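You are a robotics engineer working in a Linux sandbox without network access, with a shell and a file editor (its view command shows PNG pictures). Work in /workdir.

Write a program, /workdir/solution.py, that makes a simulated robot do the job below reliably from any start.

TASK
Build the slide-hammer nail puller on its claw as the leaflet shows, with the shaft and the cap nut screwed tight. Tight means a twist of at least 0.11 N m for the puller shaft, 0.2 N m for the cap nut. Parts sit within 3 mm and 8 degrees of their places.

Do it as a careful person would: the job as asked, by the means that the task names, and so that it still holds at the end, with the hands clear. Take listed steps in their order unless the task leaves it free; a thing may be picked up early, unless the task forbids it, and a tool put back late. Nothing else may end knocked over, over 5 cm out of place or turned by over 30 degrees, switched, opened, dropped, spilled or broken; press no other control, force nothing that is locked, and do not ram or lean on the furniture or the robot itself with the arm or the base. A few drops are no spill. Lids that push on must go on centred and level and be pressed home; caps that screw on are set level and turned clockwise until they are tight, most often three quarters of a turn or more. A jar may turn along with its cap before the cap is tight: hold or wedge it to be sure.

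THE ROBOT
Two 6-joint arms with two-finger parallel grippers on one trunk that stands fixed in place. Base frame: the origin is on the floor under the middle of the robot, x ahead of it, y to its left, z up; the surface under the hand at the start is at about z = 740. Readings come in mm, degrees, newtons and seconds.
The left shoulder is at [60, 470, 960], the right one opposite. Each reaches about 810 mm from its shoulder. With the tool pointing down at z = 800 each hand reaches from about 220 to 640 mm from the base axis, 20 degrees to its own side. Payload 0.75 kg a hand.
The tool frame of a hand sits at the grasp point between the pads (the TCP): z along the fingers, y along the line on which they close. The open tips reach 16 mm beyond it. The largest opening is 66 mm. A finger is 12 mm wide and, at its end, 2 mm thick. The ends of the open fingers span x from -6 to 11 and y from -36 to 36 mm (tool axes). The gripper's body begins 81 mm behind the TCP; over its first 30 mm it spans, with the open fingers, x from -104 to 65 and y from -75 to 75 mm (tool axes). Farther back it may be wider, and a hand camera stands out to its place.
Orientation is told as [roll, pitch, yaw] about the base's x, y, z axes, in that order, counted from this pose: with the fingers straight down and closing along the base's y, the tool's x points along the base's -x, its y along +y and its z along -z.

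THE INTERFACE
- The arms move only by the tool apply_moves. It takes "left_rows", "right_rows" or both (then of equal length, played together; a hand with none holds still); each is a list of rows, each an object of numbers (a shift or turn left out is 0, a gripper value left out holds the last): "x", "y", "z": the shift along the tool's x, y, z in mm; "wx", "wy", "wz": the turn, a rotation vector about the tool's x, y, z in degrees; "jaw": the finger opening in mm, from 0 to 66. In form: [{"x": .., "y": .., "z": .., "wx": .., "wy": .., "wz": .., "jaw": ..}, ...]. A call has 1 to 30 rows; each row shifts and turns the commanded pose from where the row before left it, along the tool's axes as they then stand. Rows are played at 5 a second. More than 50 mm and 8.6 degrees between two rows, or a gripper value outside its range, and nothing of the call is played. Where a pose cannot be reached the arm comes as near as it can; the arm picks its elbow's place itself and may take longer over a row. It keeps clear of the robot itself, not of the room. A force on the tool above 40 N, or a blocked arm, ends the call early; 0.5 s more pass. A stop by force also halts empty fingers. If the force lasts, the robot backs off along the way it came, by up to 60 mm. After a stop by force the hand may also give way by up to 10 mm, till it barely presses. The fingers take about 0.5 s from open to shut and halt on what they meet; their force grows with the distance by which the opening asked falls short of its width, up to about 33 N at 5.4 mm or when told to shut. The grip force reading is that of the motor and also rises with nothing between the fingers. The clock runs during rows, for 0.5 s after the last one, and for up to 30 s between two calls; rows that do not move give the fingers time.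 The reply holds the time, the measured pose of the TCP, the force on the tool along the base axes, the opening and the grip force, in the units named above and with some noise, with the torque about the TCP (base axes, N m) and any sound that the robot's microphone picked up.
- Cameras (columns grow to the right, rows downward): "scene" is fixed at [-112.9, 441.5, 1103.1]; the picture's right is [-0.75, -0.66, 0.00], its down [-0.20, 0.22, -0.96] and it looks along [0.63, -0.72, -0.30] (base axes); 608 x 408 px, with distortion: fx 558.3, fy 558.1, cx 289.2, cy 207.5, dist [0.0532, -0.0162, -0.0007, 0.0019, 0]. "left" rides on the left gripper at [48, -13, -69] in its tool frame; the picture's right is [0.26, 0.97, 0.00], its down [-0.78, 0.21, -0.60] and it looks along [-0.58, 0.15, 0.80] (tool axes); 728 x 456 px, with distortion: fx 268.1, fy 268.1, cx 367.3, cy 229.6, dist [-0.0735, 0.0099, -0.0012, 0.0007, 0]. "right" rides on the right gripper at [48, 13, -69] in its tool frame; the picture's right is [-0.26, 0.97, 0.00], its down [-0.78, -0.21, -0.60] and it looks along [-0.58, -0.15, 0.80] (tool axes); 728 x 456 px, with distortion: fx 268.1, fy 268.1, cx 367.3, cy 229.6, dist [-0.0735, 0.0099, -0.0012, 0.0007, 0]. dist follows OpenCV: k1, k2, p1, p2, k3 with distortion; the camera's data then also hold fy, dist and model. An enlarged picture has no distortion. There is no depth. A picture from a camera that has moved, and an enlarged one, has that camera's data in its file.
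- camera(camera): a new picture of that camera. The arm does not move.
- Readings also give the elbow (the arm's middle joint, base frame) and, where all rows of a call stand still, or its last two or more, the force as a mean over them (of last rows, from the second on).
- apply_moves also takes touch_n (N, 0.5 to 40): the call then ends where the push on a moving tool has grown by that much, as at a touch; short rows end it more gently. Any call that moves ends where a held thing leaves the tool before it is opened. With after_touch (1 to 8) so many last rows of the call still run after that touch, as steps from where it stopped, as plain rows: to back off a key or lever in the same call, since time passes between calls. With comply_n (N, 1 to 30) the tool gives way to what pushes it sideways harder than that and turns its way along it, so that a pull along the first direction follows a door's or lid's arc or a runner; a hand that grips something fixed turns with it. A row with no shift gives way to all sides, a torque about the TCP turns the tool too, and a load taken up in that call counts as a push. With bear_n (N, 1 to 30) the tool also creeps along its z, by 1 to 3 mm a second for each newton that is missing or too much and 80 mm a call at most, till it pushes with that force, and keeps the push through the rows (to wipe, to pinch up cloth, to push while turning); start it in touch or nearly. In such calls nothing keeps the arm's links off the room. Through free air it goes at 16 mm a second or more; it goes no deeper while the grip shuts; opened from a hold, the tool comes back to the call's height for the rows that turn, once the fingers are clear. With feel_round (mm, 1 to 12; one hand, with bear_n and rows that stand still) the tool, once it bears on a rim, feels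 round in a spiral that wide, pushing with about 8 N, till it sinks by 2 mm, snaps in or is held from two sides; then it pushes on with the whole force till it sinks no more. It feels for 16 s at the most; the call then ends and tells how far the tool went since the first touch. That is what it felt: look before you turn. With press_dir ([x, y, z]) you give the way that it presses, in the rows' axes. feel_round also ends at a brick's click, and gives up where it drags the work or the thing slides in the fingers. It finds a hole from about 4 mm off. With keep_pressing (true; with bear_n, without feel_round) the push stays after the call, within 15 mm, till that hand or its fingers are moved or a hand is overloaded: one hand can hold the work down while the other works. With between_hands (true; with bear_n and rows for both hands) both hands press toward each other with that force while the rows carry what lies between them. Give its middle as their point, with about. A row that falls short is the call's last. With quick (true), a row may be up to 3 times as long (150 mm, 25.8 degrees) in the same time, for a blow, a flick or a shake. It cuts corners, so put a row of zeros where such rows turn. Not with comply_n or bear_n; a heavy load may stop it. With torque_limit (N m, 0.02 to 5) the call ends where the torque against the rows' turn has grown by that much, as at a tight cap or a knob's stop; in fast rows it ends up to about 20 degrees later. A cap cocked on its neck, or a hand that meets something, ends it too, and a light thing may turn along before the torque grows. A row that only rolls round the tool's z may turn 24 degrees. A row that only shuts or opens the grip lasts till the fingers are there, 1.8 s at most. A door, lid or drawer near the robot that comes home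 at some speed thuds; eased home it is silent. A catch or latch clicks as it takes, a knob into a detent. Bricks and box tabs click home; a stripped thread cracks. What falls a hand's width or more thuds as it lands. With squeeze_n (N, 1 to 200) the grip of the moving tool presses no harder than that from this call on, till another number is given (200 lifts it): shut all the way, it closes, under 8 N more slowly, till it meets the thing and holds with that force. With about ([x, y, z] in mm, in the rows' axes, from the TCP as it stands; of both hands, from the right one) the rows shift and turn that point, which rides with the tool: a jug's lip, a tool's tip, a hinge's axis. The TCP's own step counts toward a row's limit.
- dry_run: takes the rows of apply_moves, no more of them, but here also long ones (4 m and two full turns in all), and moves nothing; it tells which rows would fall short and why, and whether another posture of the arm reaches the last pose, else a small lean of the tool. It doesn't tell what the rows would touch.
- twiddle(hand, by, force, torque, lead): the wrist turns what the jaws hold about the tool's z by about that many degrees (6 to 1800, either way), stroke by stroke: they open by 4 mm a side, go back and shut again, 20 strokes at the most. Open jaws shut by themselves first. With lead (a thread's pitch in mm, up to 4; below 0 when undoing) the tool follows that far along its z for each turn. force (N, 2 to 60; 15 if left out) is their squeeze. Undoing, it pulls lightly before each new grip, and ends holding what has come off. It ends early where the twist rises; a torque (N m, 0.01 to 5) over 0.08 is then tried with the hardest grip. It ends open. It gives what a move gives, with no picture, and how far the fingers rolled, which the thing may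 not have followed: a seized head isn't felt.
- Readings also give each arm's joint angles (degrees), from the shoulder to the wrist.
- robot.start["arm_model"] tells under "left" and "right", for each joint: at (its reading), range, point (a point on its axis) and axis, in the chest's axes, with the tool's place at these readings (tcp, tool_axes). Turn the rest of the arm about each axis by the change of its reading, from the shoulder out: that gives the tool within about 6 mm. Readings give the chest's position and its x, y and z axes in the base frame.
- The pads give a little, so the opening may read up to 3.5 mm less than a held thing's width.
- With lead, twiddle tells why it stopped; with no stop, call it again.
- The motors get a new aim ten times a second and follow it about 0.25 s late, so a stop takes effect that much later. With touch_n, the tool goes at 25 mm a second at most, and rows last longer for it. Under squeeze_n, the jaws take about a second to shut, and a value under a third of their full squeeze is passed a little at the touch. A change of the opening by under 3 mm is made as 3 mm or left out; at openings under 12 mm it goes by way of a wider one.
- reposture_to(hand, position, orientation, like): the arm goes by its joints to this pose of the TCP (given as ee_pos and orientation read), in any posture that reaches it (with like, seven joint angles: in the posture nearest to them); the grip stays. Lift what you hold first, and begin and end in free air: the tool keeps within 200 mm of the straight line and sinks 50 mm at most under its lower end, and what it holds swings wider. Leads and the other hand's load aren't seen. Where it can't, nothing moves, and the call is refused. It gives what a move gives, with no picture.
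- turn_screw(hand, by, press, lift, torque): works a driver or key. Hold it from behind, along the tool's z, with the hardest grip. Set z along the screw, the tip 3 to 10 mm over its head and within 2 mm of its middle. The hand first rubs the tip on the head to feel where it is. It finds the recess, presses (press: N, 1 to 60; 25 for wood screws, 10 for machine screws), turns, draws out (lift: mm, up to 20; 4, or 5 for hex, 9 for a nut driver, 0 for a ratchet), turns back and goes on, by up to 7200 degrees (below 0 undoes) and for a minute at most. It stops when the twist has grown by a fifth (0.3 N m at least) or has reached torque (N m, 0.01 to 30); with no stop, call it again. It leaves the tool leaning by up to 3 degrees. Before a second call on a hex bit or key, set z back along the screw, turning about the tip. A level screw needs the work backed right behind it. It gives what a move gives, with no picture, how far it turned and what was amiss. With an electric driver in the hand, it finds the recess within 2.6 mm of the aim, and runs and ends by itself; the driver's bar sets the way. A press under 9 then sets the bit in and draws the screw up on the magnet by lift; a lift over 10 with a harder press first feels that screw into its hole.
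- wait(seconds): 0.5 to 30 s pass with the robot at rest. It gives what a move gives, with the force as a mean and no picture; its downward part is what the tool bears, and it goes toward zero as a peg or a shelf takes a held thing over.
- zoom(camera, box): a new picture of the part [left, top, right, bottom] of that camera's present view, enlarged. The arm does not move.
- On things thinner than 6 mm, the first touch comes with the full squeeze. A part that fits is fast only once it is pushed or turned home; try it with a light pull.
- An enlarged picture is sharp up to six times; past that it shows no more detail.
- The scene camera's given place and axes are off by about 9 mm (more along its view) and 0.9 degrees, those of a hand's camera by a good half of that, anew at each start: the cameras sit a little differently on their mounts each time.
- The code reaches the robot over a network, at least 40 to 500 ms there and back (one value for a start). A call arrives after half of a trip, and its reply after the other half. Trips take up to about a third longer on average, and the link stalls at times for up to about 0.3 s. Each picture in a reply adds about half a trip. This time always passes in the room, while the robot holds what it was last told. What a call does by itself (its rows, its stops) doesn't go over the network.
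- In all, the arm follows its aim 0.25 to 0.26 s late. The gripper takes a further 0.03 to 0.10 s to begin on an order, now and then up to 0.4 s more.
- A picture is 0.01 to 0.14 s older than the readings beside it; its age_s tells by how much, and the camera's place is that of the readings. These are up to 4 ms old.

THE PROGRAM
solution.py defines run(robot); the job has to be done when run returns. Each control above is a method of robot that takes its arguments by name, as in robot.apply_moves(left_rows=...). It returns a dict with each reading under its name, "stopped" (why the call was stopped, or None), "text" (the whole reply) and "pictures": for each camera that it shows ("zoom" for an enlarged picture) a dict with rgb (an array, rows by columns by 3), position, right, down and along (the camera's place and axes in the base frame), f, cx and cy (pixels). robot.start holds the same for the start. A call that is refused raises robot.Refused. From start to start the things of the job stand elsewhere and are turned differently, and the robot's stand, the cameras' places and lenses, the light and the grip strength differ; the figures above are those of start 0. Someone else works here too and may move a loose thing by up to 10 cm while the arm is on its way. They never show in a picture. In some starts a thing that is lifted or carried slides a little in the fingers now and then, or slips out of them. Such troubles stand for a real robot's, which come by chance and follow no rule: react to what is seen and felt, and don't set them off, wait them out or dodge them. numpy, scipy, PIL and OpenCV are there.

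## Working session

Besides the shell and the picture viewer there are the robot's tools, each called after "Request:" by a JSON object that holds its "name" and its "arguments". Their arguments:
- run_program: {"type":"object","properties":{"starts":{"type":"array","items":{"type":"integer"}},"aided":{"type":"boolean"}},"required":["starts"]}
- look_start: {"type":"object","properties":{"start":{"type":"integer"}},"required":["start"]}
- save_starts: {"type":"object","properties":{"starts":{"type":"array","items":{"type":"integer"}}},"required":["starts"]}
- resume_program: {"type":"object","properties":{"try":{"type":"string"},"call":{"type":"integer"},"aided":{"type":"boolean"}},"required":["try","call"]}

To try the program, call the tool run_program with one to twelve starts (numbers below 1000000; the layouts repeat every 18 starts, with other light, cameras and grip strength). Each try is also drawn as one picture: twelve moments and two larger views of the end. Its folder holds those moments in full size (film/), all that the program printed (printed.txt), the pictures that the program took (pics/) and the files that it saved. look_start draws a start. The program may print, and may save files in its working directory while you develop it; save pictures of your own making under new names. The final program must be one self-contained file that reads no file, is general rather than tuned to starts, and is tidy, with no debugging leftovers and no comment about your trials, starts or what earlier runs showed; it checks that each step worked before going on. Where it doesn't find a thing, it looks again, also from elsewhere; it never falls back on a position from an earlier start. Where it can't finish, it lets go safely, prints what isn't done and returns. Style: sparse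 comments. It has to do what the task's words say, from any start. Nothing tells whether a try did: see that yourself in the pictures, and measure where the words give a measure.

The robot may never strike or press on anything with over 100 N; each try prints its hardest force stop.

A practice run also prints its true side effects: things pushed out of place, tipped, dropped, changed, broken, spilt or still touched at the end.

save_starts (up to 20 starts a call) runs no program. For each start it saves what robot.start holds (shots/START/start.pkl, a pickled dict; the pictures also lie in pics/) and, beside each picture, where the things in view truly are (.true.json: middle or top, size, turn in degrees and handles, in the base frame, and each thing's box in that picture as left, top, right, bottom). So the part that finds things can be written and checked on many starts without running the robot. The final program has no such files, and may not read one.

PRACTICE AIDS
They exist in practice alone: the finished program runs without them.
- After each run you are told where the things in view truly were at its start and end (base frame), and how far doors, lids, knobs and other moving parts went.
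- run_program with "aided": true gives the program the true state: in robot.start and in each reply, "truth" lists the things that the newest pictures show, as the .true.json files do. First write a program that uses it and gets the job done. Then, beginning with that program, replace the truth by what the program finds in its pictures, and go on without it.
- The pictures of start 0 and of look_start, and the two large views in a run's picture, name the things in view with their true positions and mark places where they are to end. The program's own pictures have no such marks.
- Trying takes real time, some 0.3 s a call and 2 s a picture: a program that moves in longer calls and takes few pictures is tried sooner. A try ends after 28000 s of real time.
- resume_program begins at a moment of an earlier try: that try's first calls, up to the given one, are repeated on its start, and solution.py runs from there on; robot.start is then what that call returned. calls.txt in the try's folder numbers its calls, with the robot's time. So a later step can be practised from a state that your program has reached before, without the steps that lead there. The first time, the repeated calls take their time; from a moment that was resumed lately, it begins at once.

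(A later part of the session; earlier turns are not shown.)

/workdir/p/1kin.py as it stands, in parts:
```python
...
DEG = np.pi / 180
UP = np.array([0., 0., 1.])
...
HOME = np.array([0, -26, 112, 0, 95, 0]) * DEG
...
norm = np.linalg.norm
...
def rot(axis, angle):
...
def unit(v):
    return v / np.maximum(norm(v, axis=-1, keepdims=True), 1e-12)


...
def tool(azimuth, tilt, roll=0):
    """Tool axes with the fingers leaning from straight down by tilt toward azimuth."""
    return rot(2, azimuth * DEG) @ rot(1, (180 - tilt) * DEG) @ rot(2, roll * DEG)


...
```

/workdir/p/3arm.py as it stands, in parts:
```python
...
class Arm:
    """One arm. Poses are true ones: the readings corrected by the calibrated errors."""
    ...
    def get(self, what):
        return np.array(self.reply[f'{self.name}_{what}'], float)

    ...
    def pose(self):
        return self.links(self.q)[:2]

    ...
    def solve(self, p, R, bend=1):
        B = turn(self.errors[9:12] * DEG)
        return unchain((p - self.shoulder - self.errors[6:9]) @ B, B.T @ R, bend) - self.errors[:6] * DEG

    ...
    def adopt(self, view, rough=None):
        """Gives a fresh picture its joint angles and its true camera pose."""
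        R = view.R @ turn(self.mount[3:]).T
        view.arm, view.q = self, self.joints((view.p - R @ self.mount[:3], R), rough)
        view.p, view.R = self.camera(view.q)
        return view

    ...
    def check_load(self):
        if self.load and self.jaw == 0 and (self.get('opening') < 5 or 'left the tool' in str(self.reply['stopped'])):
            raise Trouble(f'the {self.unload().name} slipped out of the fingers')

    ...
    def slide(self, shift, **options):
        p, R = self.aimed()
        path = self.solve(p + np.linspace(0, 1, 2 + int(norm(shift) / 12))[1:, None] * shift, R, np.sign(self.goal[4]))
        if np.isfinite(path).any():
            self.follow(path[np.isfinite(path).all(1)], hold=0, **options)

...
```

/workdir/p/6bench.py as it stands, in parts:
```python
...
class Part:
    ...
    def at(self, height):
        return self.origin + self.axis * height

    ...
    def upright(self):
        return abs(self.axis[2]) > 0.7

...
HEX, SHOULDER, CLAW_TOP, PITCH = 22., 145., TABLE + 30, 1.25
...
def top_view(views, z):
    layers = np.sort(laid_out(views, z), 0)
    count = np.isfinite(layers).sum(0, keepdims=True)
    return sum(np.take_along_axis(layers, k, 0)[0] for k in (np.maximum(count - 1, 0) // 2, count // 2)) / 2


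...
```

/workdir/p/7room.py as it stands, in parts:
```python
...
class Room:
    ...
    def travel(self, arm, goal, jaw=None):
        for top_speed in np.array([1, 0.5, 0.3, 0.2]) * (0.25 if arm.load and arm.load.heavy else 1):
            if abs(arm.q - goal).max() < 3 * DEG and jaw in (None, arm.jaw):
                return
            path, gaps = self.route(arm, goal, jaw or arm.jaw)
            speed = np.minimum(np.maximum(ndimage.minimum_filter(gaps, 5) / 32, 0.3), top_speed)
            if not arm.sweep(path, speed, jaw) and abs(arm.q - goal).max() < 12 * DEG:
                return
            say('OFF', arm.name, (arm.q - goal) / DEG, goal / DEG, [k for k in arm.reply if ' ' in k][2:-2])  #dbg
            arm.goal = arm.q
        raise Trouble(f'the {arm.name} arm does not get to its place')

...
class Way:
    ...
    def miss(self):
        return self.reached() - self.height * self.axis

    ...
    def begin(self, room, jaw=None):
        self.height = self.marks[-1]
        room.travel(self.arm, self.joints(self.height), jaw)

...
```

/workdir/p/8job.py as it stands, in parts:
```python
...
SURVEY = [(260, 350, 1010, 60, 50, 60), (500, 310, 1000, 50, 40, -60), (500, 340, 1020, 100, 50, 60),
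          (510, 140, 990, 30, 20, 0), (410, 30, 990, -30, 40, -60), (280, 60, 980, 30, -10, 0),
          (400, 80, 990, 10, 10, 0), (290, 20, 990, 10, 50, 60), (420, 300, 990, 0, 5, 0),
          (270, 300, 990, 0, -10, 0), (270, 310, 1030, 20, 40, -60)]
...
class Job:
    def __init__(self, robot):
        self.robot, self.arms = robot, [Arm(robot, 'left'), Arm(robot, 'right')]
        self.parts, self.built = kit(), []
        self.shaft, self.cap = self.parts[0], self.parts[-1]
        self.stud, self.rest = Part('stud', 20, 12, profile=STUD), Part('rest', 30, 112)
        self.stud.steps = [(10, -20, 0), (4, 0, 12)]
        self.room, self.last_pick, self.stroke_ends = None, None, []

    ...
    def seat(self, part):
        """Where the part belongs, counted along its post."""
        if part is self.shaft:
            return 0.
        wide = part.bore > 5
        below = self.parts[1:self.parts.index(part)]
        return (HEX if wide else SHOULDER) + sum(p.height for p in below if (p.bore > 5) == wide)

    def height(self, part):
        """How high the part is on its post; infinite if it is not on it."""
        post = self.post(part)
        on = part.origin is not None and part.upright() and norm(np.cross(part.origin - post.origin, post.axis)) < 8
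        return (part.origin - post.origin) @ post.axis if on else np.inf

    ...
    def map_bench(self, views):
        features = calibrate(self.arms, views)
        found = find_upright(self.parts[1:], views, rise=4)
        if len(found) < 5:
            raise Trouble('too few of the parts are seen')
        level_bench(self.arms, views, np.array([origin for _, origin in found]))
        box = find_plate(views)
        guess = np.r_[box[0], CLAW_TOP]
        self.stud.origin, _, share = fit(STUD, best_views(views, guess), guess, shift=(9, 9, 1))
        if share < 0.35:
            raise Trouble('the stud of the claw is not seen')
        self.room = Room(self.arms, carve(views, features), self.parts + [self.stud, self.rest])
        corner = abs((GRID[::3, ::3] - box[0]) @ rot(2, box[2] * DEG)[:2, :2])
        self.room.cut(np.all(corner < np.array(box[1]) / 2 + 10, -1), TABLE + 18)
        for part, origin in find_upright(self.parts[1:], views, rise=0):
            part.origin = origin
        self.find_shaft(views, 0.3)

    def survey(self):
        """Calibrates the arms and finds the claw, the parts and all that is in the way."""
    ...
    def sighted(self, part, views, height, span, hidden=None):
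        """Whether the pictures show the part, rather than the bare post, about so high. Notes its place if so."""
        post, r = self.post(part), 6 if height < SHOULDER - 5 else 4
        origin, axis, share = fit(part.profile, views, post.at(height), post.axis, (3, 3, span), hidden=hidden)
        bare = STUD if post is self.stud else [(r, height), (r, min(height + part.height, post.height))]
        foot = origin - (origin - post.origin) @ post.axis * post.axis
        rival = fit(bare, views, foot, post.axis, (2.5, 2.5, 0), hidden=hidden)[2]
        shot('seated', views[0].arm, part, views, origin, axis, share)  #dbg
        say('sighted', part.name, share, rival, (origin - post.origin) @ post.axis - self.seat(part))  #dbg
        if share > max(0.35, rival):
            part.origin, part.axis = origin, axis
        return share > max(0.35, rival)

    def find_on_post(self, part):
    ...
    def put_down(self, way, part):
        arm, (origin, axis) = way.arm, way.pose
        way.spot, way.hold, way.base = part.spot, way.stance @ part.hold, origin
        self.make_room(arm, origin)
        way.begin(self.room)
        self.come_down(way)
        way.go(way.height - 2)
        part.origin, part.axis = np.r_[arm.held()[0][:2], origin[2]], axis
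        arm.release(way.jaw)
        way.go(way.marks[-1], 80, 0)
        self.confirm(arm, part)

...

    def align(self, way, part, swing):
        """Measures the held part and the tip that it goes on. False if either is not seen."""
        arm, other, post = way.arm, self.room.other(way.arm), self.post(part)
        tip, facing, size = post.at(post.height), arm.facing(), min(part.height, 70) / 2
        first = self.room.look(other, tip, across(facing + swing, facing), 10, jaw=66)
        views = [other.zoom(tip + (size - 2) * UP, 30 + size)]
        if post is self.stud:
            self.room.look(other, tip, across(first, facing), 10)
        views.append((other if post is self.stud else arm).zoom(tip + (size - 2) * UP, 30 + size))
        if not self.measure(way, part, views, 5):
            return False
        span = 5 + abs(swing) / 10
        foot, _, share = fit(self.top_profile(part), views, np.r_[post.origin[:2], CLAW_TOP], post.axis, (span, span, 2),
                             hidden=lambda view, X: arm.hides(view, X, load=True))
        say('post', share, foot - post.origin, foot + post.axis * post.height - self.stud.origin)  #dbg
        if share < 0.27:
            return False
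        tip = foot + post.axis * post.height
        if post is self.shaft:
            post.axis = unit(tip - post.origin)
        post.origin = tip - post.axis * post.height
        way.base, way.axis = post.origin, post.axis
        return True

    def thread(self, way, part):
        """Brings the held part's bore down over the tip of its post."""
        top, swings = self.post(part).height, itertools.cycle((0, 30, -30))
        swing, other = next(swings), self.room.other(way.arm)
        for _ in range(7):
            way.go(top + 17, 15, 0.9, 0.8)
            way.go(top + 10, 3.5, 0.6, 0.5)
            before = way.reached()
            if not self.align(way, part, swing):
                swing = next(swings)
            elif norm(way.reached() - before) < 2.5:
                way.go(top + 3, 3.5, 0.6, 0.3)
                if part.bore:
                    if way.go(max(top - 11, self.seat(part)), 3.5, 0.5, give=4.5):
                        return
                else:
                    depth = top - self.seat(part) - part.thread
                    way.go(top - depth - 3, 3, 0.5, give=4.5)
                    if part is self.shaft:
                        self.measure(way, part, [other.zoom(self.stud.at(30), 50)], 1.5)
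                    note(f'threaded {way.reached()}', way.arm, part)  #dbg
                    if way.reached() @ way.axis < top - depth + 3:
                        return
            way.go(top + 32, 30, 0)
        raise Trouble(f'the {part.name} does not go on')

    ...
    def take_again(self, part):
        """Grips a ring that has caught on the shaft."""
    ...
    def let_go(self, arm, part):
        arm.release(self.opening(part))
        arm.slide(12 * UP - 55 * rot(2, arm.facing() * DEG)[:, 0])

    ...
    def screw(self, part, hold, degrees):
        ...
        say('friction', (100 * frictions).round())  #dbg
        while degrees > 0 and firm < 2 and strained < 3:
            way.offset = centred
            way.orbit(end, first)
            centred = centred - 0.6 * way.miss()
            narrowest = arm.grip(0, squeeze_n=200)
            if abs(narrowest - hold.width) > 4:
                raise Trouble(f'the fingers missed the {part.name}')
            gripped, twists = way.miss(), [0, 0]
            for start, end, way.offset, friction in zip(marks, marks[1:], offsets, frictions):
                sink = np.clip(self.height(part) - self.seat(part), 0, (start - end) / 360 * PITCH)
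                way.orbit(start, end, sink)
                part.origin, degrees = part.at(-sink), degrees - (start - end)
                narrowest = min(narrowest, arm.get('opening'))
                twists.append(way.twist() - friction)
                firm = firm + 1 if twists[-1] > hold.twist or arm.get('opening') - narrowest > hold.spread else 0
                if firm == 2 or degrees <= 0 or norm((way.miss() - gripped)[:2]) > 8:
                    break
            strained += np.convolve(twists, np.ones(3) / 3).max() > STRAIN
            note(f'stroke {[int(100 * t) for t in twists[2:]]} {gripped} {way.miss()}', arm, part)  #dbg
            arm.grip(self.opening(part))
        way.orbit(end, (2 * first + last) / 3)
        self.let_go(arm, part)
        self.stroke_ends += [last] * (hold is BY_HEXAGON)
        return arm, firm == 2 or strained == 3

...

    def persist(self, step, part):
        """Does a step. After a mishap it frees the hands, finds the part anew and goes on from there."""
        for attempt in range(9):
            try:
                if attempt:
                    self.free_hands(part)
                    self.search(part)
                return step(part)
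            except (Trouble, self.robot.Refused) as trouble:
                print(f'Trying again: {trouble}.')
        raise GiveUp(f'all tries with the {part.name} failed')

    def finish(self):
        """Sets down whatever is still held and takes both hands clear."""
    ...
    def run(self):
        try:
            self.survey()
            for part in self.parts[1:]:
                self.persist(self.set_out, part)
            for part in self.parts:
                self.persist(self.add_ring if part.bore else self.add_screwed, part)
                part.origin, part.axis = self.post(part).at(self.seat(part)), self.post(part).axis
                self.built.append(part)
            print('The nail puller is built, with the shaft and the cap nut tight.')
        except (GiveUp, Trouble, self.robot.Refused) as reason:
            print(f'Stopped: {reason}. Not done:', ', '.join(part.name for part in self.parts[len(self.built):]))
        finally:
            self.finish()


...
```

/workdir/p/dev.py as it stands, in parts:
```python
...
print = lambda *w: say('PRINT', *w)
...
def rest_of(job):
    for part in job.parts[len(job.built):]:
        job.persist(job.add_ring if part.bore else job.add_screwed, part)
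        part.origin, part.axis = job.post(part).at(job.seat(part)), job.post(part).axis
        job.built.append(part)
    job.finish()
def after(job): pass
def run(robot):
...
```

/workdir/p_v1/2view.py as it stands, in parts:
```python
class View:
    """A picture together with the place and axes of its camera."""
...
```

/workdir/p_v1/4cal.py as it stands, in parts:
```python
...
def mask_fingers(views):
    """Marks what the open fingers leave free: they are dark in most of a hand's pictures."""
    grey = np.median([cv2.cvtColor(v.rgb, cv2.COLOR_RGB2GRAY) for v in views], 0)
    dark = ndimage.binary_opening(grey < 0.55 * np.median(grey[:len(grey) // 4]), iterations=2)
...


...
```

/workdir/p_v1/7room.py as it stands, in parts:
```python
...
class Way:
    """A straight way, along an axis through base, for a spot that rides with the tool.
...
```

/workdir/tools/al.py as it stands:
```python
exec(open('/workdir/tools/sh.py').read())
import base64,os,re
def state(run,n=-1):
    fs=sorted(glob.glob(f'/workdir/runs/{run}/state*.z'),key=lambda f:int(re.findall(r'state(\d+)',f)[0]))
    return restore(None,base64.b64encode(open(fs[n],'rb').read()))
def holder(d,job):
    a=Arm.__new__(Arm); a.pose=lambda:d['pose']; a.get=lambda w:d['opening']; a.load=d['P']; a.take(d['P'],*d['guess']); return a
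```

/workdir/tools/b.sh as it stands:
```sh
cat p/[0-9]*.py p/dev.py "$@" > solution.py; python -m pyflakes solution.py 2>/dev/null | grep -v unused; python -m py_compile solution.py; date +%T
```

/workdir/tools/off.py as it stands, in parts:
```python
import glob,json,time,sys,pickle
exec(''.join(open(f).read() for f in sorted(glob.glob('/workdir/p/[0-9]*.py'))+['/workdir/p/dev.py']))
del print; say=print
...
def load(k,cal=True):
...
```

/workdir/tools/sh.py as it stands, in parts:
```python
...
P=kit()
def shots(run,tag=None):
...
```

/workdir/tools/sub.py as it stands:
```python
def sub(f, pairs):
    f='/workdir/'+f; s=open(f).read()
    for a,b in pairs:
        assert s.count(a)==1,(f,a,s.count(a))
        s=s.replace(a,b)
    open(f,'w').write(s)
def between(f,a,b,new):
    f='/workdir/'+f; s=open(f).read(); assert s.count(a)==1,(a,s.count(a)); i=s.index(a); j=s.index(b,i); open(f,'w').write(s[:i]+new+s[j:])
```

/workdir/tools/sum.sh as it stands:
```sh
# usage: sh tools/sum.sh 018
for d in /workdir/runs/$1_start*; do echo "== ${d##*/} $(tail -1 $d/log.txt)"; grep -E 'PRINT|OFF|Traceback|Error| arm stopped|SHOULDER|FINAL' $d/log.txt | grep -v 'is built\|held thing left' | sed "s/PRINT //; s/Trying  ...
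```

```bash
cd /workdir && python - <<'E'
exec(open('/workdir/tools/sh.py').read())
for s in (35,27,23,32):
  last=None; print(s,end=': ')
  for d in shots(f'025_start{s}'):
    c=[t['centre'][:2] for t in d['truth'] or [] if t['name']=='puller shaft']
    if c and c!=last and d['part']: print(d['f'][-2:],d['tag'],d['part'],c,end='; '); last=c
  print()
E
sed -n '/STATE.*sliding/,/STATE.*stop co/p' runs/025_start35/log.txt | sed "s/  */ /g; s/\[ /[/g" | cut -c1-170 | tail -30
```

```text
35: 05 confirm 1 [[450.0, -149.0]]; 32 seated 9 [[450.0, -148.0]]; 35 seated 10 [[450.0, -146.0]]; 
27: 00 confirm 6 [[286.0, -161.0]]; 07 confirm 1 [[450.0, -150.0]]; 00 confirm 10 [[450.0, -148.0]]; 11 align 2 [[450.0, -150.0]]; 10 resting 10 [[450.0, -148.0]]; 12 seated 2 [[450.0, -150.0]]; 20 resting 10 [[450.0, -148.0]]; 13 confirm 3 [[450.0, -150.0]]; 30 confirm 10 [[450.0, -148.0]]; 14 align 3 [[450.0, -150.0]]; 52 align 10 [[450.0, -149.0]]; 86 confirm 10 [[450.0, -148.0]]; 
23: 00 confirm 1 [[286.0, -111.0]]; 09 confirm 1 [[450.0, -100.0]]; 40 seated 10 [[450.0, -98.0]]; 
32: 00 confirm 1 [[286.0, -110.0]]; 08 confirm 1 [[450.0, -98.0]]; 10 seated 1 [[450.0, -99.0]]; 28 seated 5 [[450.0, -98.0]]; 
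694 way 230.5 [1. 0.9 3.2] [-0.2 9.3 7.1] [-0.2 -1. -2.5] 37.2
695 way 227.0 [-0.3 -0.3 1. ] [-0.7 8.8 7.1] [-1.2 -1.7 -3.6] 37.2
696 way 223.5 [0.2 0. 2. ] [-0.6 9. 7.1] [0.5 -0.5 -3.5] 37.2
698 way 220.0 [0.1 0.6 2.6] [-0.7 8.9 7.1] [1. -0.4 -1.1] 37.2
699 way 206.2 [-0.2 1.4 2.5] [-0.7 8.7 7.1] [1. -0.2 -1.4] 37.2
701 way 192.5 [-1.2 1.5 2. ] [-0.6 8.3 6.3] [0.5 0.3 -1.6] 37.2
703 way 178.8 [-0.9 0.8 2.4] [-0.3 7.8 5.7] [0.3 0.4 -1.8] 37.2
704 way 165.0 [-1.3 1.8 1.9] [0. 7.6 5. ] [0. 1.4 -1.8] 37.2
706 way 161.0 [0.7 -2.1 -0.3] [0.4 7. 4.4] [-3.6 -4. -3.2] 37.2
707 way 157.0 [0.3 -0.7 0.2] [0. 8.1 4.5] [-2.1 -3.5 -3.8] 37.2
708 way 153.0 [0.2 -0.9 0. ] [-0.1 8.4 4.4] [-3.1 -3.9 -4.4] 37.2
710 way 149.0 [0.5 -0.5 1. ] [-0.2 8.9 4.4] [-2.4 -4.2 -4. ] 37.2
711 way 145.5 [-0.5 -0.2 0.5] [-0.5 9.1 4.1] [-2.1 -4.1 -4.4] 37.2
712 way 142.0 [-0.1 -0.2 0.6] [-0.3 9.2 4.1] [-2.5 -4.3 -4.6] 37.2
714 way 138.5 [-0.2 -0.1 -0. ] [-0.3 9.3 4.1] [-2.8 -5.2 -3. ] 37.2
715 way 135.0 [0.4 1.5 1.5] [-0.2 9.4 4.1] [-0.6 -0.6 -2.1] 37.2
716 way 122.9 [0.3 1.7 2.7] [-0.3 8.8 4.1] [0.4 -1. -1.3] 37.2
718 way 110.7 [-0.5 1.3 2.7] [-0.4 8.3 3.6] [-0.1 -0.3 -1.7] 37.2
719 way 98.6 [0.4 0.8 1.7] [-0.2 7.9 3. ] [0.1 0.4 -0.9] 37.2
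720 way 86.4 [0.1 1.3 1.7] [-0.3 7.6 2.7] [-0.6 -0.9 -1.2] 37.2
722 way 74.3 [0.4 1. 1.3] [-0.4 7.2 2.4] [-0.4 -0.2 -1.7] 37.2
723 way 62.1 [-0. 1.2 1.5] [-0.5 6.9 2.1] [0.6 -0.2 -2. ] 37.2
724 way 50.0 [0.1 1.1 0.3] [-0.5 6.6 1.8] [0.6 0.7 -1.9] 37.2
726 way 46.3 [0.5 1. 0.6] [-0.5 6.2 1.8] [0.7 0. -1.7] 37.2
727 way 42.7 [0.2 1. 1.3] [-0.7 5.9 1.8] [1.7 1. -1.5] 37.2
728 way 39.0 [0.7 1.6 3.2] [-0.7 5.6 1.8] [-1.6 0. 1.9] 37.2
728 down [0.7 1.6 1.2] sliding weight right F [-1.6 0. 1.9] T [0.03, 0.1, 0.01] o 37.2 [('sliding w', [450.0, -148.0, 840.0], 97.0, 1, [811.0, 870.0])]
734 seated 14 sliding weight share 0.66 moved None lean [0. 0.3 -0. ]
734 sighted sliding weight 0.66 0.04 0.6
734 STATE 413 stop collar
```

```bash
cd /workdir && free -m; cat /sys/fs/cgroup/memory.max /sys/fs/cgroup/memory.peak /sys/fs/cgroup/memory.events 2>/dev/null; dmesg 2>/dev/null | tail -5; ls runs/025_start21/pics | head -4; cat runs/025_start21/pics/$(ls runs/025_start21/pics | grep json | grep -v true | sed -n 5p) | head -c 600; for s in 19 20 22 23 25; do ls -l --time-style=full-iso runs/025_start$s/state48.z 2>/dev/null | cut -c30-80; done; ls runs/025_start19 | grep state | head -20
```

```text
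               total        used        free      shared  buff/cache   available
Mem:            3984         357        3159          13         701        3627
Swap:              0           0           0
000_left.json
000_left.png
000_right.json
000_right.png
{"position": [480.4, 389.5, 1025.7], "right": [0.8931, 0.0459, 0.4476], "down": [-0.3952, -0.3953, 0.8292], "along": [0.215, -0.9174, -0.3348], "f": 268.1, "cx": 367.3, "cy": 229.6, "fy": 268.1, "dist": [-0.0735, 0.0099, -0.0012, 0.0007, 0], "model": "radial", "age_s": 0.091}state259.z
state315.z
state367.z
state421.z
state458.z
state508.z
state545.z
state577.z
state629.z
state659.z
state71.z
```

Request:
{"name": "save_starts", "arguments": {"starts": [21]}}

```text
shots/21: start.pkl, pics/000_scene.true.json, pics/000_right.true.json, pics/000_left.true.json
```

```bash
cd /workdir && ls runs/025_start21/pics | grep -v json | tr '\n' ' '; cat > tools/mock2.py <<'E'
# replays the survey of a run from its pictures, then plays the job with ideal arms: python tools/mock2.py 025_start21
exec(open('/workdir/tools/off.py').read())
import resource
from PIL import Image
def mem(): return resource.getrusage(0).ru_maxrss//1024
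class Mock:
    class Refused(Exception): pass
    def __init__(s,start): s.start=start; s.t=0
def follow(self,path,jaw=None,hold=1,**o):
    path=np.array(path); assert np.isfinite(path).all(); rb=self.robot
    rb.t+=0.2*(len(path)+hold)+0.8; self.goal=self.q=path[-1].copy()
    if jaw is not None:
        self.jaw=jaw; P=getattr(rb,'part',None)
        self.reply[self.name+'_opening']=jaw or ((16.7 if self.pose()[0][2]<800 and P in [j.shaft] and P.upright() else 12) if P is j.shaft else 2*P.radius-1)
    elif self.jaw==0 and 16<self.reply[self.name+'_opening']<18: self.reply[self.name+'_opening']+=.3
    self.reply['time']=rb.t
Arm.follow=follow; Arm.flip=lambda s,q:follow(s,[q])
def note(*a): pass
def hook(*a): pass
def shot(*a): pass
VERB='-v' in sys.argv
def say(*a):
    if VERB and a[0] in ('mount','reach','relay','ROUTE'): print(' ',*[round(float(w),1) if isinstance(w,float) else w for w in a][:6],end=';')
def confirm(s,arm,part):
    if VERB: print(' |',part.name[:5],arm.name[0],round(np.arccos(-arm.pose()[1][2,2])/DEG),end='')
Job.confirm=confirm; Arm.zoom=lambda *a:None; Job.check_seat=lambda s,a,p:None; Way.twist=lambda w:(0.5 if w.arm.jaw==0 and j.height(w.arm.robot.part)<j.seat(w.arm.robot.part)+.01 else 0)
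Job.persist=_persist
m0=Job.pick
def pick(s,w,p): s.arms[0].robot.part=p; m0(s,w,p)
Job.pick=pick; fit0=fit
def pic(f):
    d=json.load(open(f[:-4]+'.json')); d['rgb']=np.array(Image.open(f).convert('RGB')); return d
def photos(run):
    F=sorted(glob.glob(f'/workdir/runs/{run}/pics/*.png')); S={f.split('_')[-1][:-4]:pic(f) for f in F[:3]}
    start=pickle.load(open('/workdir/shots/21/start.pkl','rb')); k=run.split('start')[1]
    if glob.glob(f'/workdir/shots/{k}/start.pkl'): start=pickle.load(open(f'/workdir/shots/{k}/start.pkl','rb'))
    else: raise SystemExit('save_starts first')
    return start,[pic(f) for f in F[3:25]]
def photograph(self,shift):
    views=[]; it=iter(PICS)
    for arm in self.arms:
        own=[]; arm.goal=arm.q=HOME.copy(); arm.jaw=66
        for x,y,z,az,tilt,roll in SURVEY:
            own.append(View(next(it))); own[-1].q=arm.solve(np.array([x,y*arm.side,z]),tool(-az*arm.side,tilt,-roll*arm.side))
        arm.free=mask_fingers(own)
        for v in own:
            v.free=arm.free; p,R=v.p,v.R
            for _ in range(4): v.p,v.R=p,R; arm.adopt(v,v.q)
            views.append(v)
    return views
Job.photograph=photograph
if __name__=='__main__':
  for run in [a for a in sys.argv[1:] if a[0]!='-']:
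    start,PICS=photos(run); rb=Mock(start); j=Job(rb); fit=fit0
    for a in j.arms: a.reply=dict(a.reply)
    t=time.time(); print(run,'mem',mem(),end=' '); j.survey(); print('survey',round(time.time()-t),'mem',mem(),j.stud.origin); t=time.time()
    fit=lambda prof,v,o,a,*r,**kw:(o,a,.7); j.survey=lambda:0; j.pictures=lambda *a,**k:[]
    j.run(); print('\n robot',round(rb.t),'cpu',round(time.time()-t),'mem',mem())
E
timeout 500 python tools/mock2.py 025_start21 -v
```

```text
000_left.png 000_right.png 000_scene.png 005_left.png 008_left.png 010_left.png 013_left.png 015_left.png 018_left.png 020_left.png 023_left.png 025_left.png 028_left.png 030_left.png 034_right.png 037_right.png 039_right.png 042_right.png 044_right.png 047_right.png 049_right.png 052_right.png 054_right.png 057_right.png 059_right.png 025_start21 mem 132 survey 38 mem 645 [453.1 -96.8 770.6]
 | pulle r 15  mount puller shaft right 40.0 [ 0.  0. 15.] -1;  reach puller shaft right -1 65 113.5;  reach puller shaft right 1 50 33.5; | anvil r 50  mount anvil ring right 8.0 [ 0.  0. 11. 11. 26.] 1; | rubbe r 50  mount rubber buffer right 8.0 [ 0.  0. 11. 11. 26.] 1; | slidi r 50  mount sliding weight right 8.0 [ 0.  0. 11. 11. 26.] 1; | stop  r 26  mount stop collar right 32.0 [ 0.  0. 15.] 1; | brass r 26  mount brass ferrule right 32.0 [ 0.  0. 15.] 1; | leath r 26  mount leather grip right 32.0 [ 0.  0. 15.] 1; | white r 26  mount white spacer right 32.0 [ 0.  0. 15.] 1; | leath r 26  mount leather grip right 32.0 [ 0.  0. 15.] 1; | brass r 26  mount brass ferrule right 32.0 [ 0.  0. 15.] 1; | cap n r 26  mount cap nut right 32.0 [ 0.  0. 15.] 1;  reach cap nut right 1 48 108.5;The nail puller is built, with the shaft and the cap nut tight.

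 robot 1084 cpu 11 mem 645
```

```bash
cd /workdir && python - <<'E'
exec(open('/workdir/tools/sub.py').read())
sub('p/6bench.py',[(", np.nan).astype(np.float16)",", np.float32(np.nan))"),("""    middle = [np.take_along_axis(layers, k, 0)[0] for k in (np.maximum(count - 1, 0) // 2, count // 2)]
    return np.mean(middle, 0, np.float32)""","""    return sum(np.take_along_axis(layers, k, 0)[0] for k in (np.maximum(count - 1, 0) // 2, count // 2)) / 2""")])
E
grep -v ' way ' runs/025_start27/log.txt | awk '$1>2185 && $1<2670' | grep -v 'spots \[\]\| search ' | sed "s/  */ /g; s/\[ /[/g; s/\.0//g" | cut -c1-190 | head -44
```

```text
2191 resting 110 cap nut share 0.57 moved None lean [-0. 0. 0.]
2203 confirm 111 cap nut share 0.65 moved [-1.3 -0. 0.5] lean [0. -0. -0.]
2211 picked cap nut right F [-0.1 -2.8 3.1] T [04, -07, 05] o 27 [('cap nut', [357, 20, 750], -176, 0, [740, 760])]
2213 mount cap nut right 32 [0. 0. 15.] 1 36.3
2224 post 0.46 [0.2 -0.2 0.3] [4. -3.7 230.6]
2226 align 112 cap nut share 0.68 moved [0.7 1.1 -0.3] lean [-0.2 -1.1 -0. ]
2231 post 0.5 [1.9 -3.1 -0.8] [6. -6.8 229.8]
2233 align 113 cap nut share 0.7 moved [-0.1 -0. -0.4] lean [0.3 0.7 -0. ]
2238 threaded [8.4 -6.5 232.5] cap nut right F [2.7 1.9 6.1] T [02, 0.11, 09] o 27 [('cap nut', [459, -158, 1011], 129, 2, [1000, 1021])]
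2243 post 0.5 [2.2 -4. -1. ] [8.2 -10.8 228.7]
2245 align 114 cap nut share 0.68 moved [-0.2 0.1 0.4] lean [-0.2 -0.2 0. ]
2251 threaded [9.4 -11.4 231.6] cap nut right F [3.4 1.6 6.9] T [05, 0.15, 03] o 27 [('cap nut', [460, -163, 1008], 128, 3, [998, 1019])]
2257 post 0.45 [2.9 -3.9 0.4] [11.1 -14.7 229.1]
2259 align 115 cap nut share 0.69 moved [0.1 0.1 -0.1] lean [-0.2 -0.1 0. ]
2265 threaded [10.7 -14.6 223.4] cap nut right F [0.7 0.2 0.7] T [-06, 02, 04] o 27 [('cap nut', [462, -167, 1001], 128, 5, [990, 1013])]
2276 started cap nut right F [-4.2 -4.5 -2.8] T [03, 01, 03] o 27 [('cap nut', [462, -167, 1002], 64, 5, [990, 1013])]
2287 reach cap nut right 1 48 106.84 -33.16 [-5.3 0.8 -9. ]
2300 friction [9. 8. 2. 1. 1. 5. 5. 5. 6. 9.]
2306 PRINT Trying again: the fingers missed the cap nut.
2320 seated 116 cap nut share 0.22 moved [-3.3 2.1 -3.6] lean [0. -0. -0.]
2320 sighted cap nut 0.22 0.28 -3.88
2343 resting [0.2, 0.16, 0.19, 0.14, 0.21, 0.15, 0.2, 0.15, 0.24, 0.23, 0.21, 0.1, 0.19, 0.16, 0.19, 0.15, 0.19, 0.16, 0.21, 0.17, 0.23, 0.2, 0.17, 0.2, 0.16, 0.17, 0.22, 0.19]
2356 resting 118 cap nut share 0.24 moved None lean [-7.7 60.7 -57.1]
2366 resting [0.2, 0.16, 0.19, 0.14, 0.15, 0.15, 0.16, 0.15, 0.21, 0.2, 0.17, 0.14, 0.2, 0.17, 0.18, 0.14, 0.18, 0.14, 0.23, 0.2, 0.25, 04, 0.18, 0.13, 0.16, 0.18, 0.17, 0.18]
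2379 resting 119 cap nut share 0.25 moved None lean [-10.1 -53.2 -57.1]
2384 resting [0.14, 0.18, 0.16, 0.19, 0.14, 0.17, 0.21, 0.22, 0.23, 0.27, 0.23, 0.3, 0.18, 0.2, 0.18, 0.18, 0.17, 0.16, 0.25, 0.21, 0.26, 0.22, 0.2, 0.27, 0.17, 08, 0.15, 0.22]
2396 resting 120 cap nut share 0.3 moved None lean [-19.9 57.4 -47.3]
2423 resting [07, 05, 09, 0.11, 07, 04, 0.1, 06, 0.1, 06, 08, 05, 07, 03, 08, 04, 08, 03, 08, 06, 0.11, 07, 09, 07, 07, 07, 08, 08]
2436 resting 122 cap nut share 0.11 moved None lean [51.4 2.6 -38.5]
2445 resting [0.17, 0.13, 0.19, 0.11, 0.17, 0.12, 0.2, 0.13, 0.24, 0.2, 0.24, 0.19, 0.17, 0.15, 0.16, 0.11, 0.15, 09, 0.22, 0.18, 0.22, 0.19, 0.19, 0.15, 0.13, 08, 0.17, 0.15]
2458 resting 123 cap nut share 0.24 moved None lean [-10.2 60.5 -57.1]
2479 resting [0.18, 0.17, 0.1, 07, 0.12, 08, 0.14, 0.11, 0.15, 0.15, 0.15, 0.12, 09, 07, 0.1, 0.12, 0.1, 08, 0.12, 0.12, 0.16, 0.16, 0.13, 0.13, 0.13, 09, 0.14, 0.16]
2492 resting 125 cap nut share 0.18 moved None lean [-2.8 3.7 0.2]
2510 resting [0.23, 0.21, 0.2, 0.17, 0.19, 0.16, 0.17, 0.17, 0.18, 0.18, 0.18, 0.18, 0.15, 0.13, 0.2, 0.14, 0.2, 0.14, 0.19, 0.18, 0.2, 0.17, 0.2, 0.13, 0.15, 0.17, 0.18, 0.16]
2522 resting 126 cap nut share 0.23 moved None lean [-2.8 3.7 0.2]
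2528 resting [0.18, 0.17, 0.18, 0.15, 0.12, 0.13, 0.18, 0.16, 0.17, 0.18, 0.15, 0.11, 0.16, 0.13, 0.16, 0.15, 0.14, 0.1, 0.13, 0.19, 0.15, 0.16, 0.14, 0.13, 0.13, 0.11, 0.17, 0.17]
2542 resting 127 cap nut share 0.19 moved None lean [-12.6 -51.8 -67.5]
2554 spots [('cap nut', [645, -531], 0.79)]
2564 resting [0.57, 0.64, 0.29, 0.37, 0.24, 0.35, 0.24, 0.31, 0.28, 0.36, 0.26, 0.31, 0.22, 0.28, 0.21, 0.35, 0.26, 0.26, 0.28, 0.33, 0.27, 0.32, 0.26, 0.32, 0.27, 0.36, 0.35, 0.48]
2576 resting 129 cap nut share 0.64 moved None lean [-2.3 4.1 0.2]
2587 confirm 130 cap nut share 0.71 moved [0.4 0.3 -0.1] lean [-0. 0. -0.]
2594 picked cap nut right F [4.3 0.7 -0.4] T [-03, 02, 08] o 27.4 [('cap nut', [654, -524, 750], -11, 0, [740, 760])]
2596 mount cap nut right 32 [0. 0. 15.] 1 36
2596 ROUTE right 12.15 [12.1 33.5] 2 33
```

```bash
cd /workdir && for s in 19 20 22 23 28 29 31 35; do echo == $s $(sed -n '/STATE.*cap nut/,$p' runs/025_start$s/log.txt | grep -c stroke) $(sed -n '/STATE.*cap nut/,$p' runs/025_start$s/log.txt | grep -E 'reach|friction' | cut -d' ' -f2- | tr '\n' ' '); sed -n '/STATE.*cap nut/,$p' runs/025_start$s/log.txt | grep stroke | tail -4 | sed -E "s/cap nut right//; s/  */ /g; s/\[ /[/g; s/\('cap nut', //; s/T \[[^]]*\]//; s/F \[[^]]*\]//; s/\.0//g; s/,//g; s/stroke //" | cut -c1-170; done
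```

```text
== 19 17 reach cap nut right 1 48 108.42 -26.58 [ -1.8 -0.9 -12.4] friction [5. 7. 7. 7. 2. 2. 4. 5. 5. 5.]
1445 [6 3 5 3 3 7 5 8 7 4] [0.2 -0.2 0.6] [-1.9 3.2 1. ]   o 27.2 [[452 -99 1002] 4 1 [992 1012])]
1464 [10 1 3 3 1 7 6 2 5 5] [0.2 -0.2 -0.8] [-1.9 3.2 -0.3]   o 26.4 [[452 -99 1001] -131 1 [991 1011])]
1483 [3 5 9 10 6 15 19 21 30 32] [0.3 0.3 -0.7] [0.9 1.4 -0.5]   o 26.8 [[450 -98 1001] 119 0 [991 1011])]
1492 [43] [0.8 0.2 0.1] [0.4 1.9 -0.3]   o 26.8 [[452 -98 1001] 116 1 [991 1011])]
== 20 18 reach cap nut right 1 48 104.34 -30.66 [ -2.7 -3.1 -11.8] friction [3. 7. 7. 7. 1. 1. 2. 3. 7. 8.]
1249 [7 1 3 0 2 7 1 3 5 7] [1. -0.5 0.1] [-0.5 0.9 0. ]   o 26.4 [[450 -149 1001] -77 0 [991 1011])]
1266 [7 4 5 13 8 24 23 41 30 27] [-0.5 0.2 -0.8] [3. -2.7 -1.5]   o 26 [[447 -149 1001] -168 1 [991 1011])]
1282 [15 32 23 1 -2 26 28 27 37] [0.2 -0.2 -0.5] [7.3 -4.4 1.3]   o 23.6 [[445 -150 1001] -170 1 [991 1011])]
1297 [8 36 6 2 -4 21 35 31 29] [-0.6 -0.8 0.1] [7. -4.8 2. ]   o 23.6 [[445 -150 1001] -171 1 [991 1011])]
== 22 18 reach cap nut right 1 48 108.38 -26.62 [ -2.3 -3.4 -13. ] friction [0. 6. 4. 4. 4. 7. 7. 5. 5. 2.]
1204 [10 -2 4 1 -3 -1 0 3 3 9] [-0.7 0.3 0.4] [-0.2 -0.6 0.7]   o 27.2 [[449 -100 1001] 124 0 [991 1011])]
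1221 [13 8 17 18 16 28 27 22 10 22] [-0.1 0.5 1.2] [6.1 -6.1 1.6]   o 23.8 [[446 -100 1001] 42 1 [991 1011])]
1237 [20 32 4 8 2 18 19 16 29 8] [1.5 -0.7 1.2] [6.3 -6.1 5.2]   o 23.6 [[446 -100 1001] 38 1 [991 1011])]
1254 [19 22 8 20 -1 25 12 19 14 29] [0.3 -0.2 1.2] [6.5 -6.3 6.5]   o 23.3 [[446 -100 1001] 34 1 [991 1011])]
== 23 17 reach cap nut right 1 48 113.15 -26.85 [ -4.7 -1.7 -13. ] friction [6. 4. 4. 4. 4. 4. 6. 6. 6. 6.]
1258 [4 6 3 6 5 6 2 1 7 0] [0.9 1. 0.2] [2.1 3.5 1. ]   o 27 [[453 -97 1001] -60 1 [991 1012])]
1274 [7 4 5 3 1 8 7 11 17 25] [1.1 -0. 0.3] [1.4 4.1 0.4]   o 26.5 [[453 -96 1001] 169 1 [991 1011])]
1290 [16 12 36 8 -3 10 10 5 8] [0.6 0.1 0.5] [10.7 -3.2 3.6]   o 22.4 [[445 -99 1001] 154 1 [990 1011])]
1304 [35 3 39 8 -6 5 12 1] [-0. 0.6 0.3] [8.2 0.6 3.5]   o 23.5 [[445 -99 1001] 152 1 [990 1011])]
== 28 18 reach cap nut right 1 48 108.99 -26.01 [ -1.1 -0.5 -13.1] friction [6. 6. 5. 3. 5. 5. 7. 5. 6. 4.]
1757 [0 -1 4 5 0 2 2 2 6 11] [-0. -0.1 0.6] [-1.4 -0.4 0.6]   o 27.2 [[447 -100 1001] -56 1 [991 1011])]
1779 [6 13 15 21 23 23 11 36 21 20] [0.4 -0.3 0.1] [-2.9 1. -0.1]   o 26.9 [[449 -100 1001] -133 0 [991 1011])]
1799 [16 24 23 18 1 13 10 13 14] [-0.9 0.7 -0.7] [6. -4.9 1.6]   o 23.8 [[444 -102 1001] -134 1 [990 1011])]
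1821 [19 25 12 9 5 17 9 11 11 14] [0.7 0.6 0.3] [5.2 -6.2 2.5]   o 24.2 [[445 -101 1001] -135 1 [990 1011])]
== 29 16 reach cap nut right 1 48 108.92 -26.08 [ -1.3 -1.7 -14.5] friction [6. 6. 6. 3. 6. 6. 6. 4. 4. 4.]
1468 [0 1 -1 6 -3 2 0 6 3 7] [-0.2 -0.1 0.1] [0. -1.5 0.2]   o 26.4 [[449 -99 1002] 47 0 [992 1012])]
1488 [5 3 1 4 -4 7 1 5 5 2] [0.6 -0.7 -0. ] [0.1 -1.1 -0.2]   o 27 [[449 -99 1002] -89 0 [992 1012])]
1508 [0 1 0 3 0 3 0 5 7 6] [0.1 1.1 0.3] [0.6 -2. 0.2]   o 26.4 [[448 -99 1001] 137 0 [991 1011])]
1527 [6 4 9 13 6 19 16 32 42] [0.4 0.1 -0.8] [0.1 -1.3 -0.9]   o 26.8 [[447 -100 1001] 41 1 [991 1011])]
== 31 16 reach cap nut right 1 48 108.39 -26.61 [-0.8 -0. -1.7] friction [6. 7. 6. 3. 3. 6. 6. 6. 6. 4.]
1273 [1 2 0 9 -1 2 2 1 1 7] [-0.3 0. -0.1] [0.3 -0.7 0.7]   o 27 [[449 -100 1002] -55 0 [992 1012])]
1290 [8 0 1 3 -1 5 1 5 1 10] [0.2 0.1 1. ] [-0.4 -1. 1.2]   o 26.2 [[448 -100 1002] 170 0 [992 1012])]
1307 [5 2 0 4 -5 0 -1 0 8 7] [-0.1 0. 0.6] [-0.3 -0.6 1. ]   o 27 [[448 -100 1001] 35 0 [991 1011])]
1322 [5 8 9 15 18 17 36 32] [-0.4 -0.2 0.5] [0.3 -1. 0.8]   o 26.5 [[446 -101 1001] -61 1 [991 1011])]
== 35 18 reach cap nut right 1 48 104.33 -30.67 [ -0.8 -2.7 -11.5] friction [6. 9. 9. 9. 8. 4. 2. 2. 7. 9.]
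1513 [8 3 0 1 -5 4 9 6 8 2] [0.6 0.4 -0.6] [1.9 4. -1. ]   o 27 [[453 -145 1001] -120 1 [991 1011])]
1539 [13 5 11 14 13 23 35 18 21 0] [1.6 -0.1 -0.4] [5.9 0.3 -0.6]   o 25.2 [[449 -145 1001] 150 0 [991 1011])]
1559 [38 1 36 11 10 2 10 21 14] [1.6 -0. -0.9] [9.9 -1.6 -0.8]   o 23 [[446 -146 1001] 145 1 [991 1011])]
1578 [38 8 32 5 -6 12 18 25] [0.7 0.4 -0. ] [8.7 1.1 0.8]   o 23.5 [[445 -147 1001] 144 1 [990 1011])]
```

```bash
cd /workdir && cat > /tmp/ed.py <<'E'
exec(open('/workdir/tools/sub.py').read())
sub('p/8job.py',[
("""    def align(self, way, part, swing):
        \"\"\"Measures the held part and the tip that it goes on. False if either is not seen.\"\"\"
        arm, other, post = way.arm, self.room.other(way.arm), self.post(part)
        tip, facing, size = post.at(post.height), arm.facing(), min(part.height, 70) / 2
""","""    def align(self, way, part, swing):
        \"\"\"Measures the held part and the tip that it goes on, and aims the way at that. False if either is not seen.\"\"\"
        arm, other, post = way.arm, self.room.other(way.arm), self.post(part)
        tip, facing, size = post.at(post.height), arm.facing(), min(part.height, 70) / 2
"""),
("""        if post is self.shaft:
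            post.axis = unit(tip - post.origin)
        post.origin = tip - post.axis * post.height
        way.base, way.axis = post.origin, post.axis
        return True
""","""        way.axis = unit(tip - post.origin) if post is self.shaft else post.axis
        way.base = tip - way.axis * post.height
        return True
"""),
("        span = 5 + abs(swing) / 10\n","        span = 5 + abs(swing) / 6\n"),
("""        way.begin(self.room)
        self.thread(way, part)
        return way
""","""        way.begin(self.room)
        self.thread(way, part)
        self.post(part).origin, self.post(part).axis = way.base, way.axis
        return way
"""),
("""        swing, other = next(swings), self.room.other(way.arm)
        for _ in range(7):
""","""        swing, other = next(swings), self.room.other(way.arm)
        for attempt in range(7):
            if attempt in (3, 5):
                swing = next(swings)
"""),
("(3, 3, span), hidden=hidden)\n        bare","(wide, wide, span), hidden=hidden)\n        bare"),
("        post, r = self.post(part), 6 if height < SHOULDER - 5 else 4\n","        post, r, wide = self.post(part), 6 if height < SHOULDER - 5 else 4, 1 + 2 * len(views)\n"),
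("            gripped, twists = way.miss(), [0, 0]\n","            gripped, twists, firm = way.miss(), [0, 0], 0\n"),
("""                if firm == 2 or degrees <= 0 or norm((way.miss() - gripped)[:2]) > 8:
""","""                walked_off = norm((way.miss() - gripped)[:2]) > 8 or arm.get('opening') < hold.width - 2.3
                if firm == 2 or degrees <= 0 or walked_off:
"""),
("""    def persist(self, step, part):""","""    def push_home(self):
        \"\"\"Slides the puller back if the work has moved its claw along the slot.\"\"\"
        weight = self.parts[3]
        for _ in range(3):
            shift = (self.stud.origin - weight.origin) * [1, 1, 0] if self.find_on_post(weight) else np.zeros(3)
            say('home', shift)  #dbg
            if norm(shift) < 2:
                return
            self.shaft.origin, self.shaft.axis = self.stud.origin - shift, UP
            arm = self.take_again(weight).arm
            start = arm.pose()[0]
            for _ in range(int(norm(shift)) + 7):
                if (arm.pose()[0] - start) @ unit(shift) < norm(shift) + 0.5:
                    arm.slide(1.5 * unit(shift))
                    say('  push', arm.pose()[0] - start, arm.get('wrist_force'))  #dbg
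            self.let_go(arm, weight)

    def persist(self, step, part):"""),
("""            print('The nail puller is built, with the shaft and the cap nut tight.')
""","""            print('The nail puller is built, with the shaft and the cap nut tight.')
            with contextlib.suppress(Trouble):
                self.push_home()
"""),
])
sub('p/7room.py',[("(0.25 if arm.load and arm.load.heavy else 1)","(1 if not arm.load else 0.25 if arm.load.heavy else 0.45)")])
sub('p/dev.py',[("    job.finish()\ndef after","    job.push_home()\n    job.finish()\ndef after")])
E
python /tmp/ed.py; grep -n "post\.\(origin\|axis\)" p/8job.py | sed -n 1,40p | cut -c1-170
```

```text
57:        on = part.origin is not None and part.upright() and norm(np.cross(part.origin - post.origin, post.axis)) < 8
58:        return (part.origin - post.origin) @ post.axis if on else np.inf
144:        if post.origin is not None and post.upright() and norm((near - post.origin)[:2]) < 45:
187:        origin, axis, share = fit(part.profile, views, post.at(height), post.axis, (wide, wide, span), hidden=hidden)
189:        foot = origin - (origin - post.origin) @ post.axis * post.axis
190:        rival = fit(bare, views, foot, post.axis, (2.5, 2.5, 0), hidden=hidden)[2]
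192:        say('sighted', part.name, share, rival, (origin - post.origin) @ post.axis - self.seat(part))  #dbg
199:        part.origin, part.axis = post.at(self.seat(part)), post.axis
205:        part.origin, part.near = None, post.origin
271:        way = Way(arm, spot, hold, post.origin, post.axis, marks, swings)
272:        sight = heading(post.origin - self.room.other(arm).shoulder)
432:        foot, _, share = fit(self.top_profile(part), views, np.r_[post.origin[:2], CLAW_TOP], post.axis, (span, span, 2),
434:        say('post', share, foot - post.origin, foot + post.axis * post.height - self.stud.origin)  #dbg
437:        tip = foot + post.axis * post.height
438:        way.axis = unit(tip - post.origin) if post is self.shaft else post.axis
530:            elif post.origin is not None and norm((arm.pose()[0] - post.origin)[:2]) < 40:
543:        part.origin, part.axis = post.at(self.seat(part) + part.thread - (run[0] - run[-1]) / 360 * PITCH), post.axis
```

```bash
cd /workdir && python - <<'E'
exec(open('/workdir/tools/sub.py').read())
sub('p/8job.py',[
("""            shift = (self.stud.origin - weight.origin) * [1, 1, 0] if self.find_on_post(weight) else np.zeros(3)
""","""            shift = (self.stud.origin - weight.origin) @ self.slot * self.slot if self.find_on_post(weight) else 0
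"""),
("        self.room, self.last_pick, self.stroke_ends = None, None, []","        self.room, self.slot, self.last_pick, self.stroke_ends = None, None, None, []"),
("        guess = np.r_[box[0], CLAW_TOP]\n","        guess, self.slot = np.r_[box[0], CLAW_TOP], rot(2, box[2] * DEG)[:, np.argmax(box[1])]\n"),
])
E
cat > tools/drop.py <<'E'
DROP = {}
_follow = Arm.follow
def follow(self, path, jaw=None, hold=1, **options):
    if not DROP:
        rng = np.random.default_rng(int(abs(self.robot.start['left_ee_pos'][0] * 1000 + self.robot.start['right_ee_pos'][1] * 10)))
        DROP.update(parts=[int(rng.choice(c)) for c in CHOICES], rng=rng); say('DROP plan', DROP['parts'])
    if self.load and len(path) > 6 and JOB[0].parts.index(self.load) in DROP['parts'] and JOB[0].parts.index(self.load) == len(JOB[0].built):
        DROP['parts'].remove(JOB[0].parts.index(self.load))
        k = max(1, int(len(path) * DROP['rng'].uniform(0, 0.7)))
        _follow(self, path[:k], jaw, 0, **options)
        say('DROP', self.load.name, self.pose()[0])
        self.robot.apply_moves(**{self.name + '_rows': [dict(jaw=float(self.get('opening') + 7))] * 4})
        self.reply = self.robot.apply_moves(**{self.name + '_rows': [dict(jaw=0.)] * 6})
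        if self.get('opening') >= 5: self.reply[self.name + '_opening'] = 0
        self.check_load()
    return _follow(self, path, jaw, hold, **options)
Arm.follow = follow
E
echo "CHOICES = [[0, 0, 3], [10, 10, 6, 4]]" > /tmp/x.py; sed -i "s/PRINT|OFF/PRINT|DROP|home|OFF/" tools/sum.sh; sh tools/b.sh tools/drop.py /tmp/x.py; timeout 500 python tools/mock2.py 025_start21 2>&1 | tail -4
```

```text
11:36:56
025_start21 mem 133 survey 43 mem 400 [453.1 -96.8 770.6]
The nail puller is built, with the shaft and the cap nut tight.

 robot 1121 cpu 11 mem 400
```

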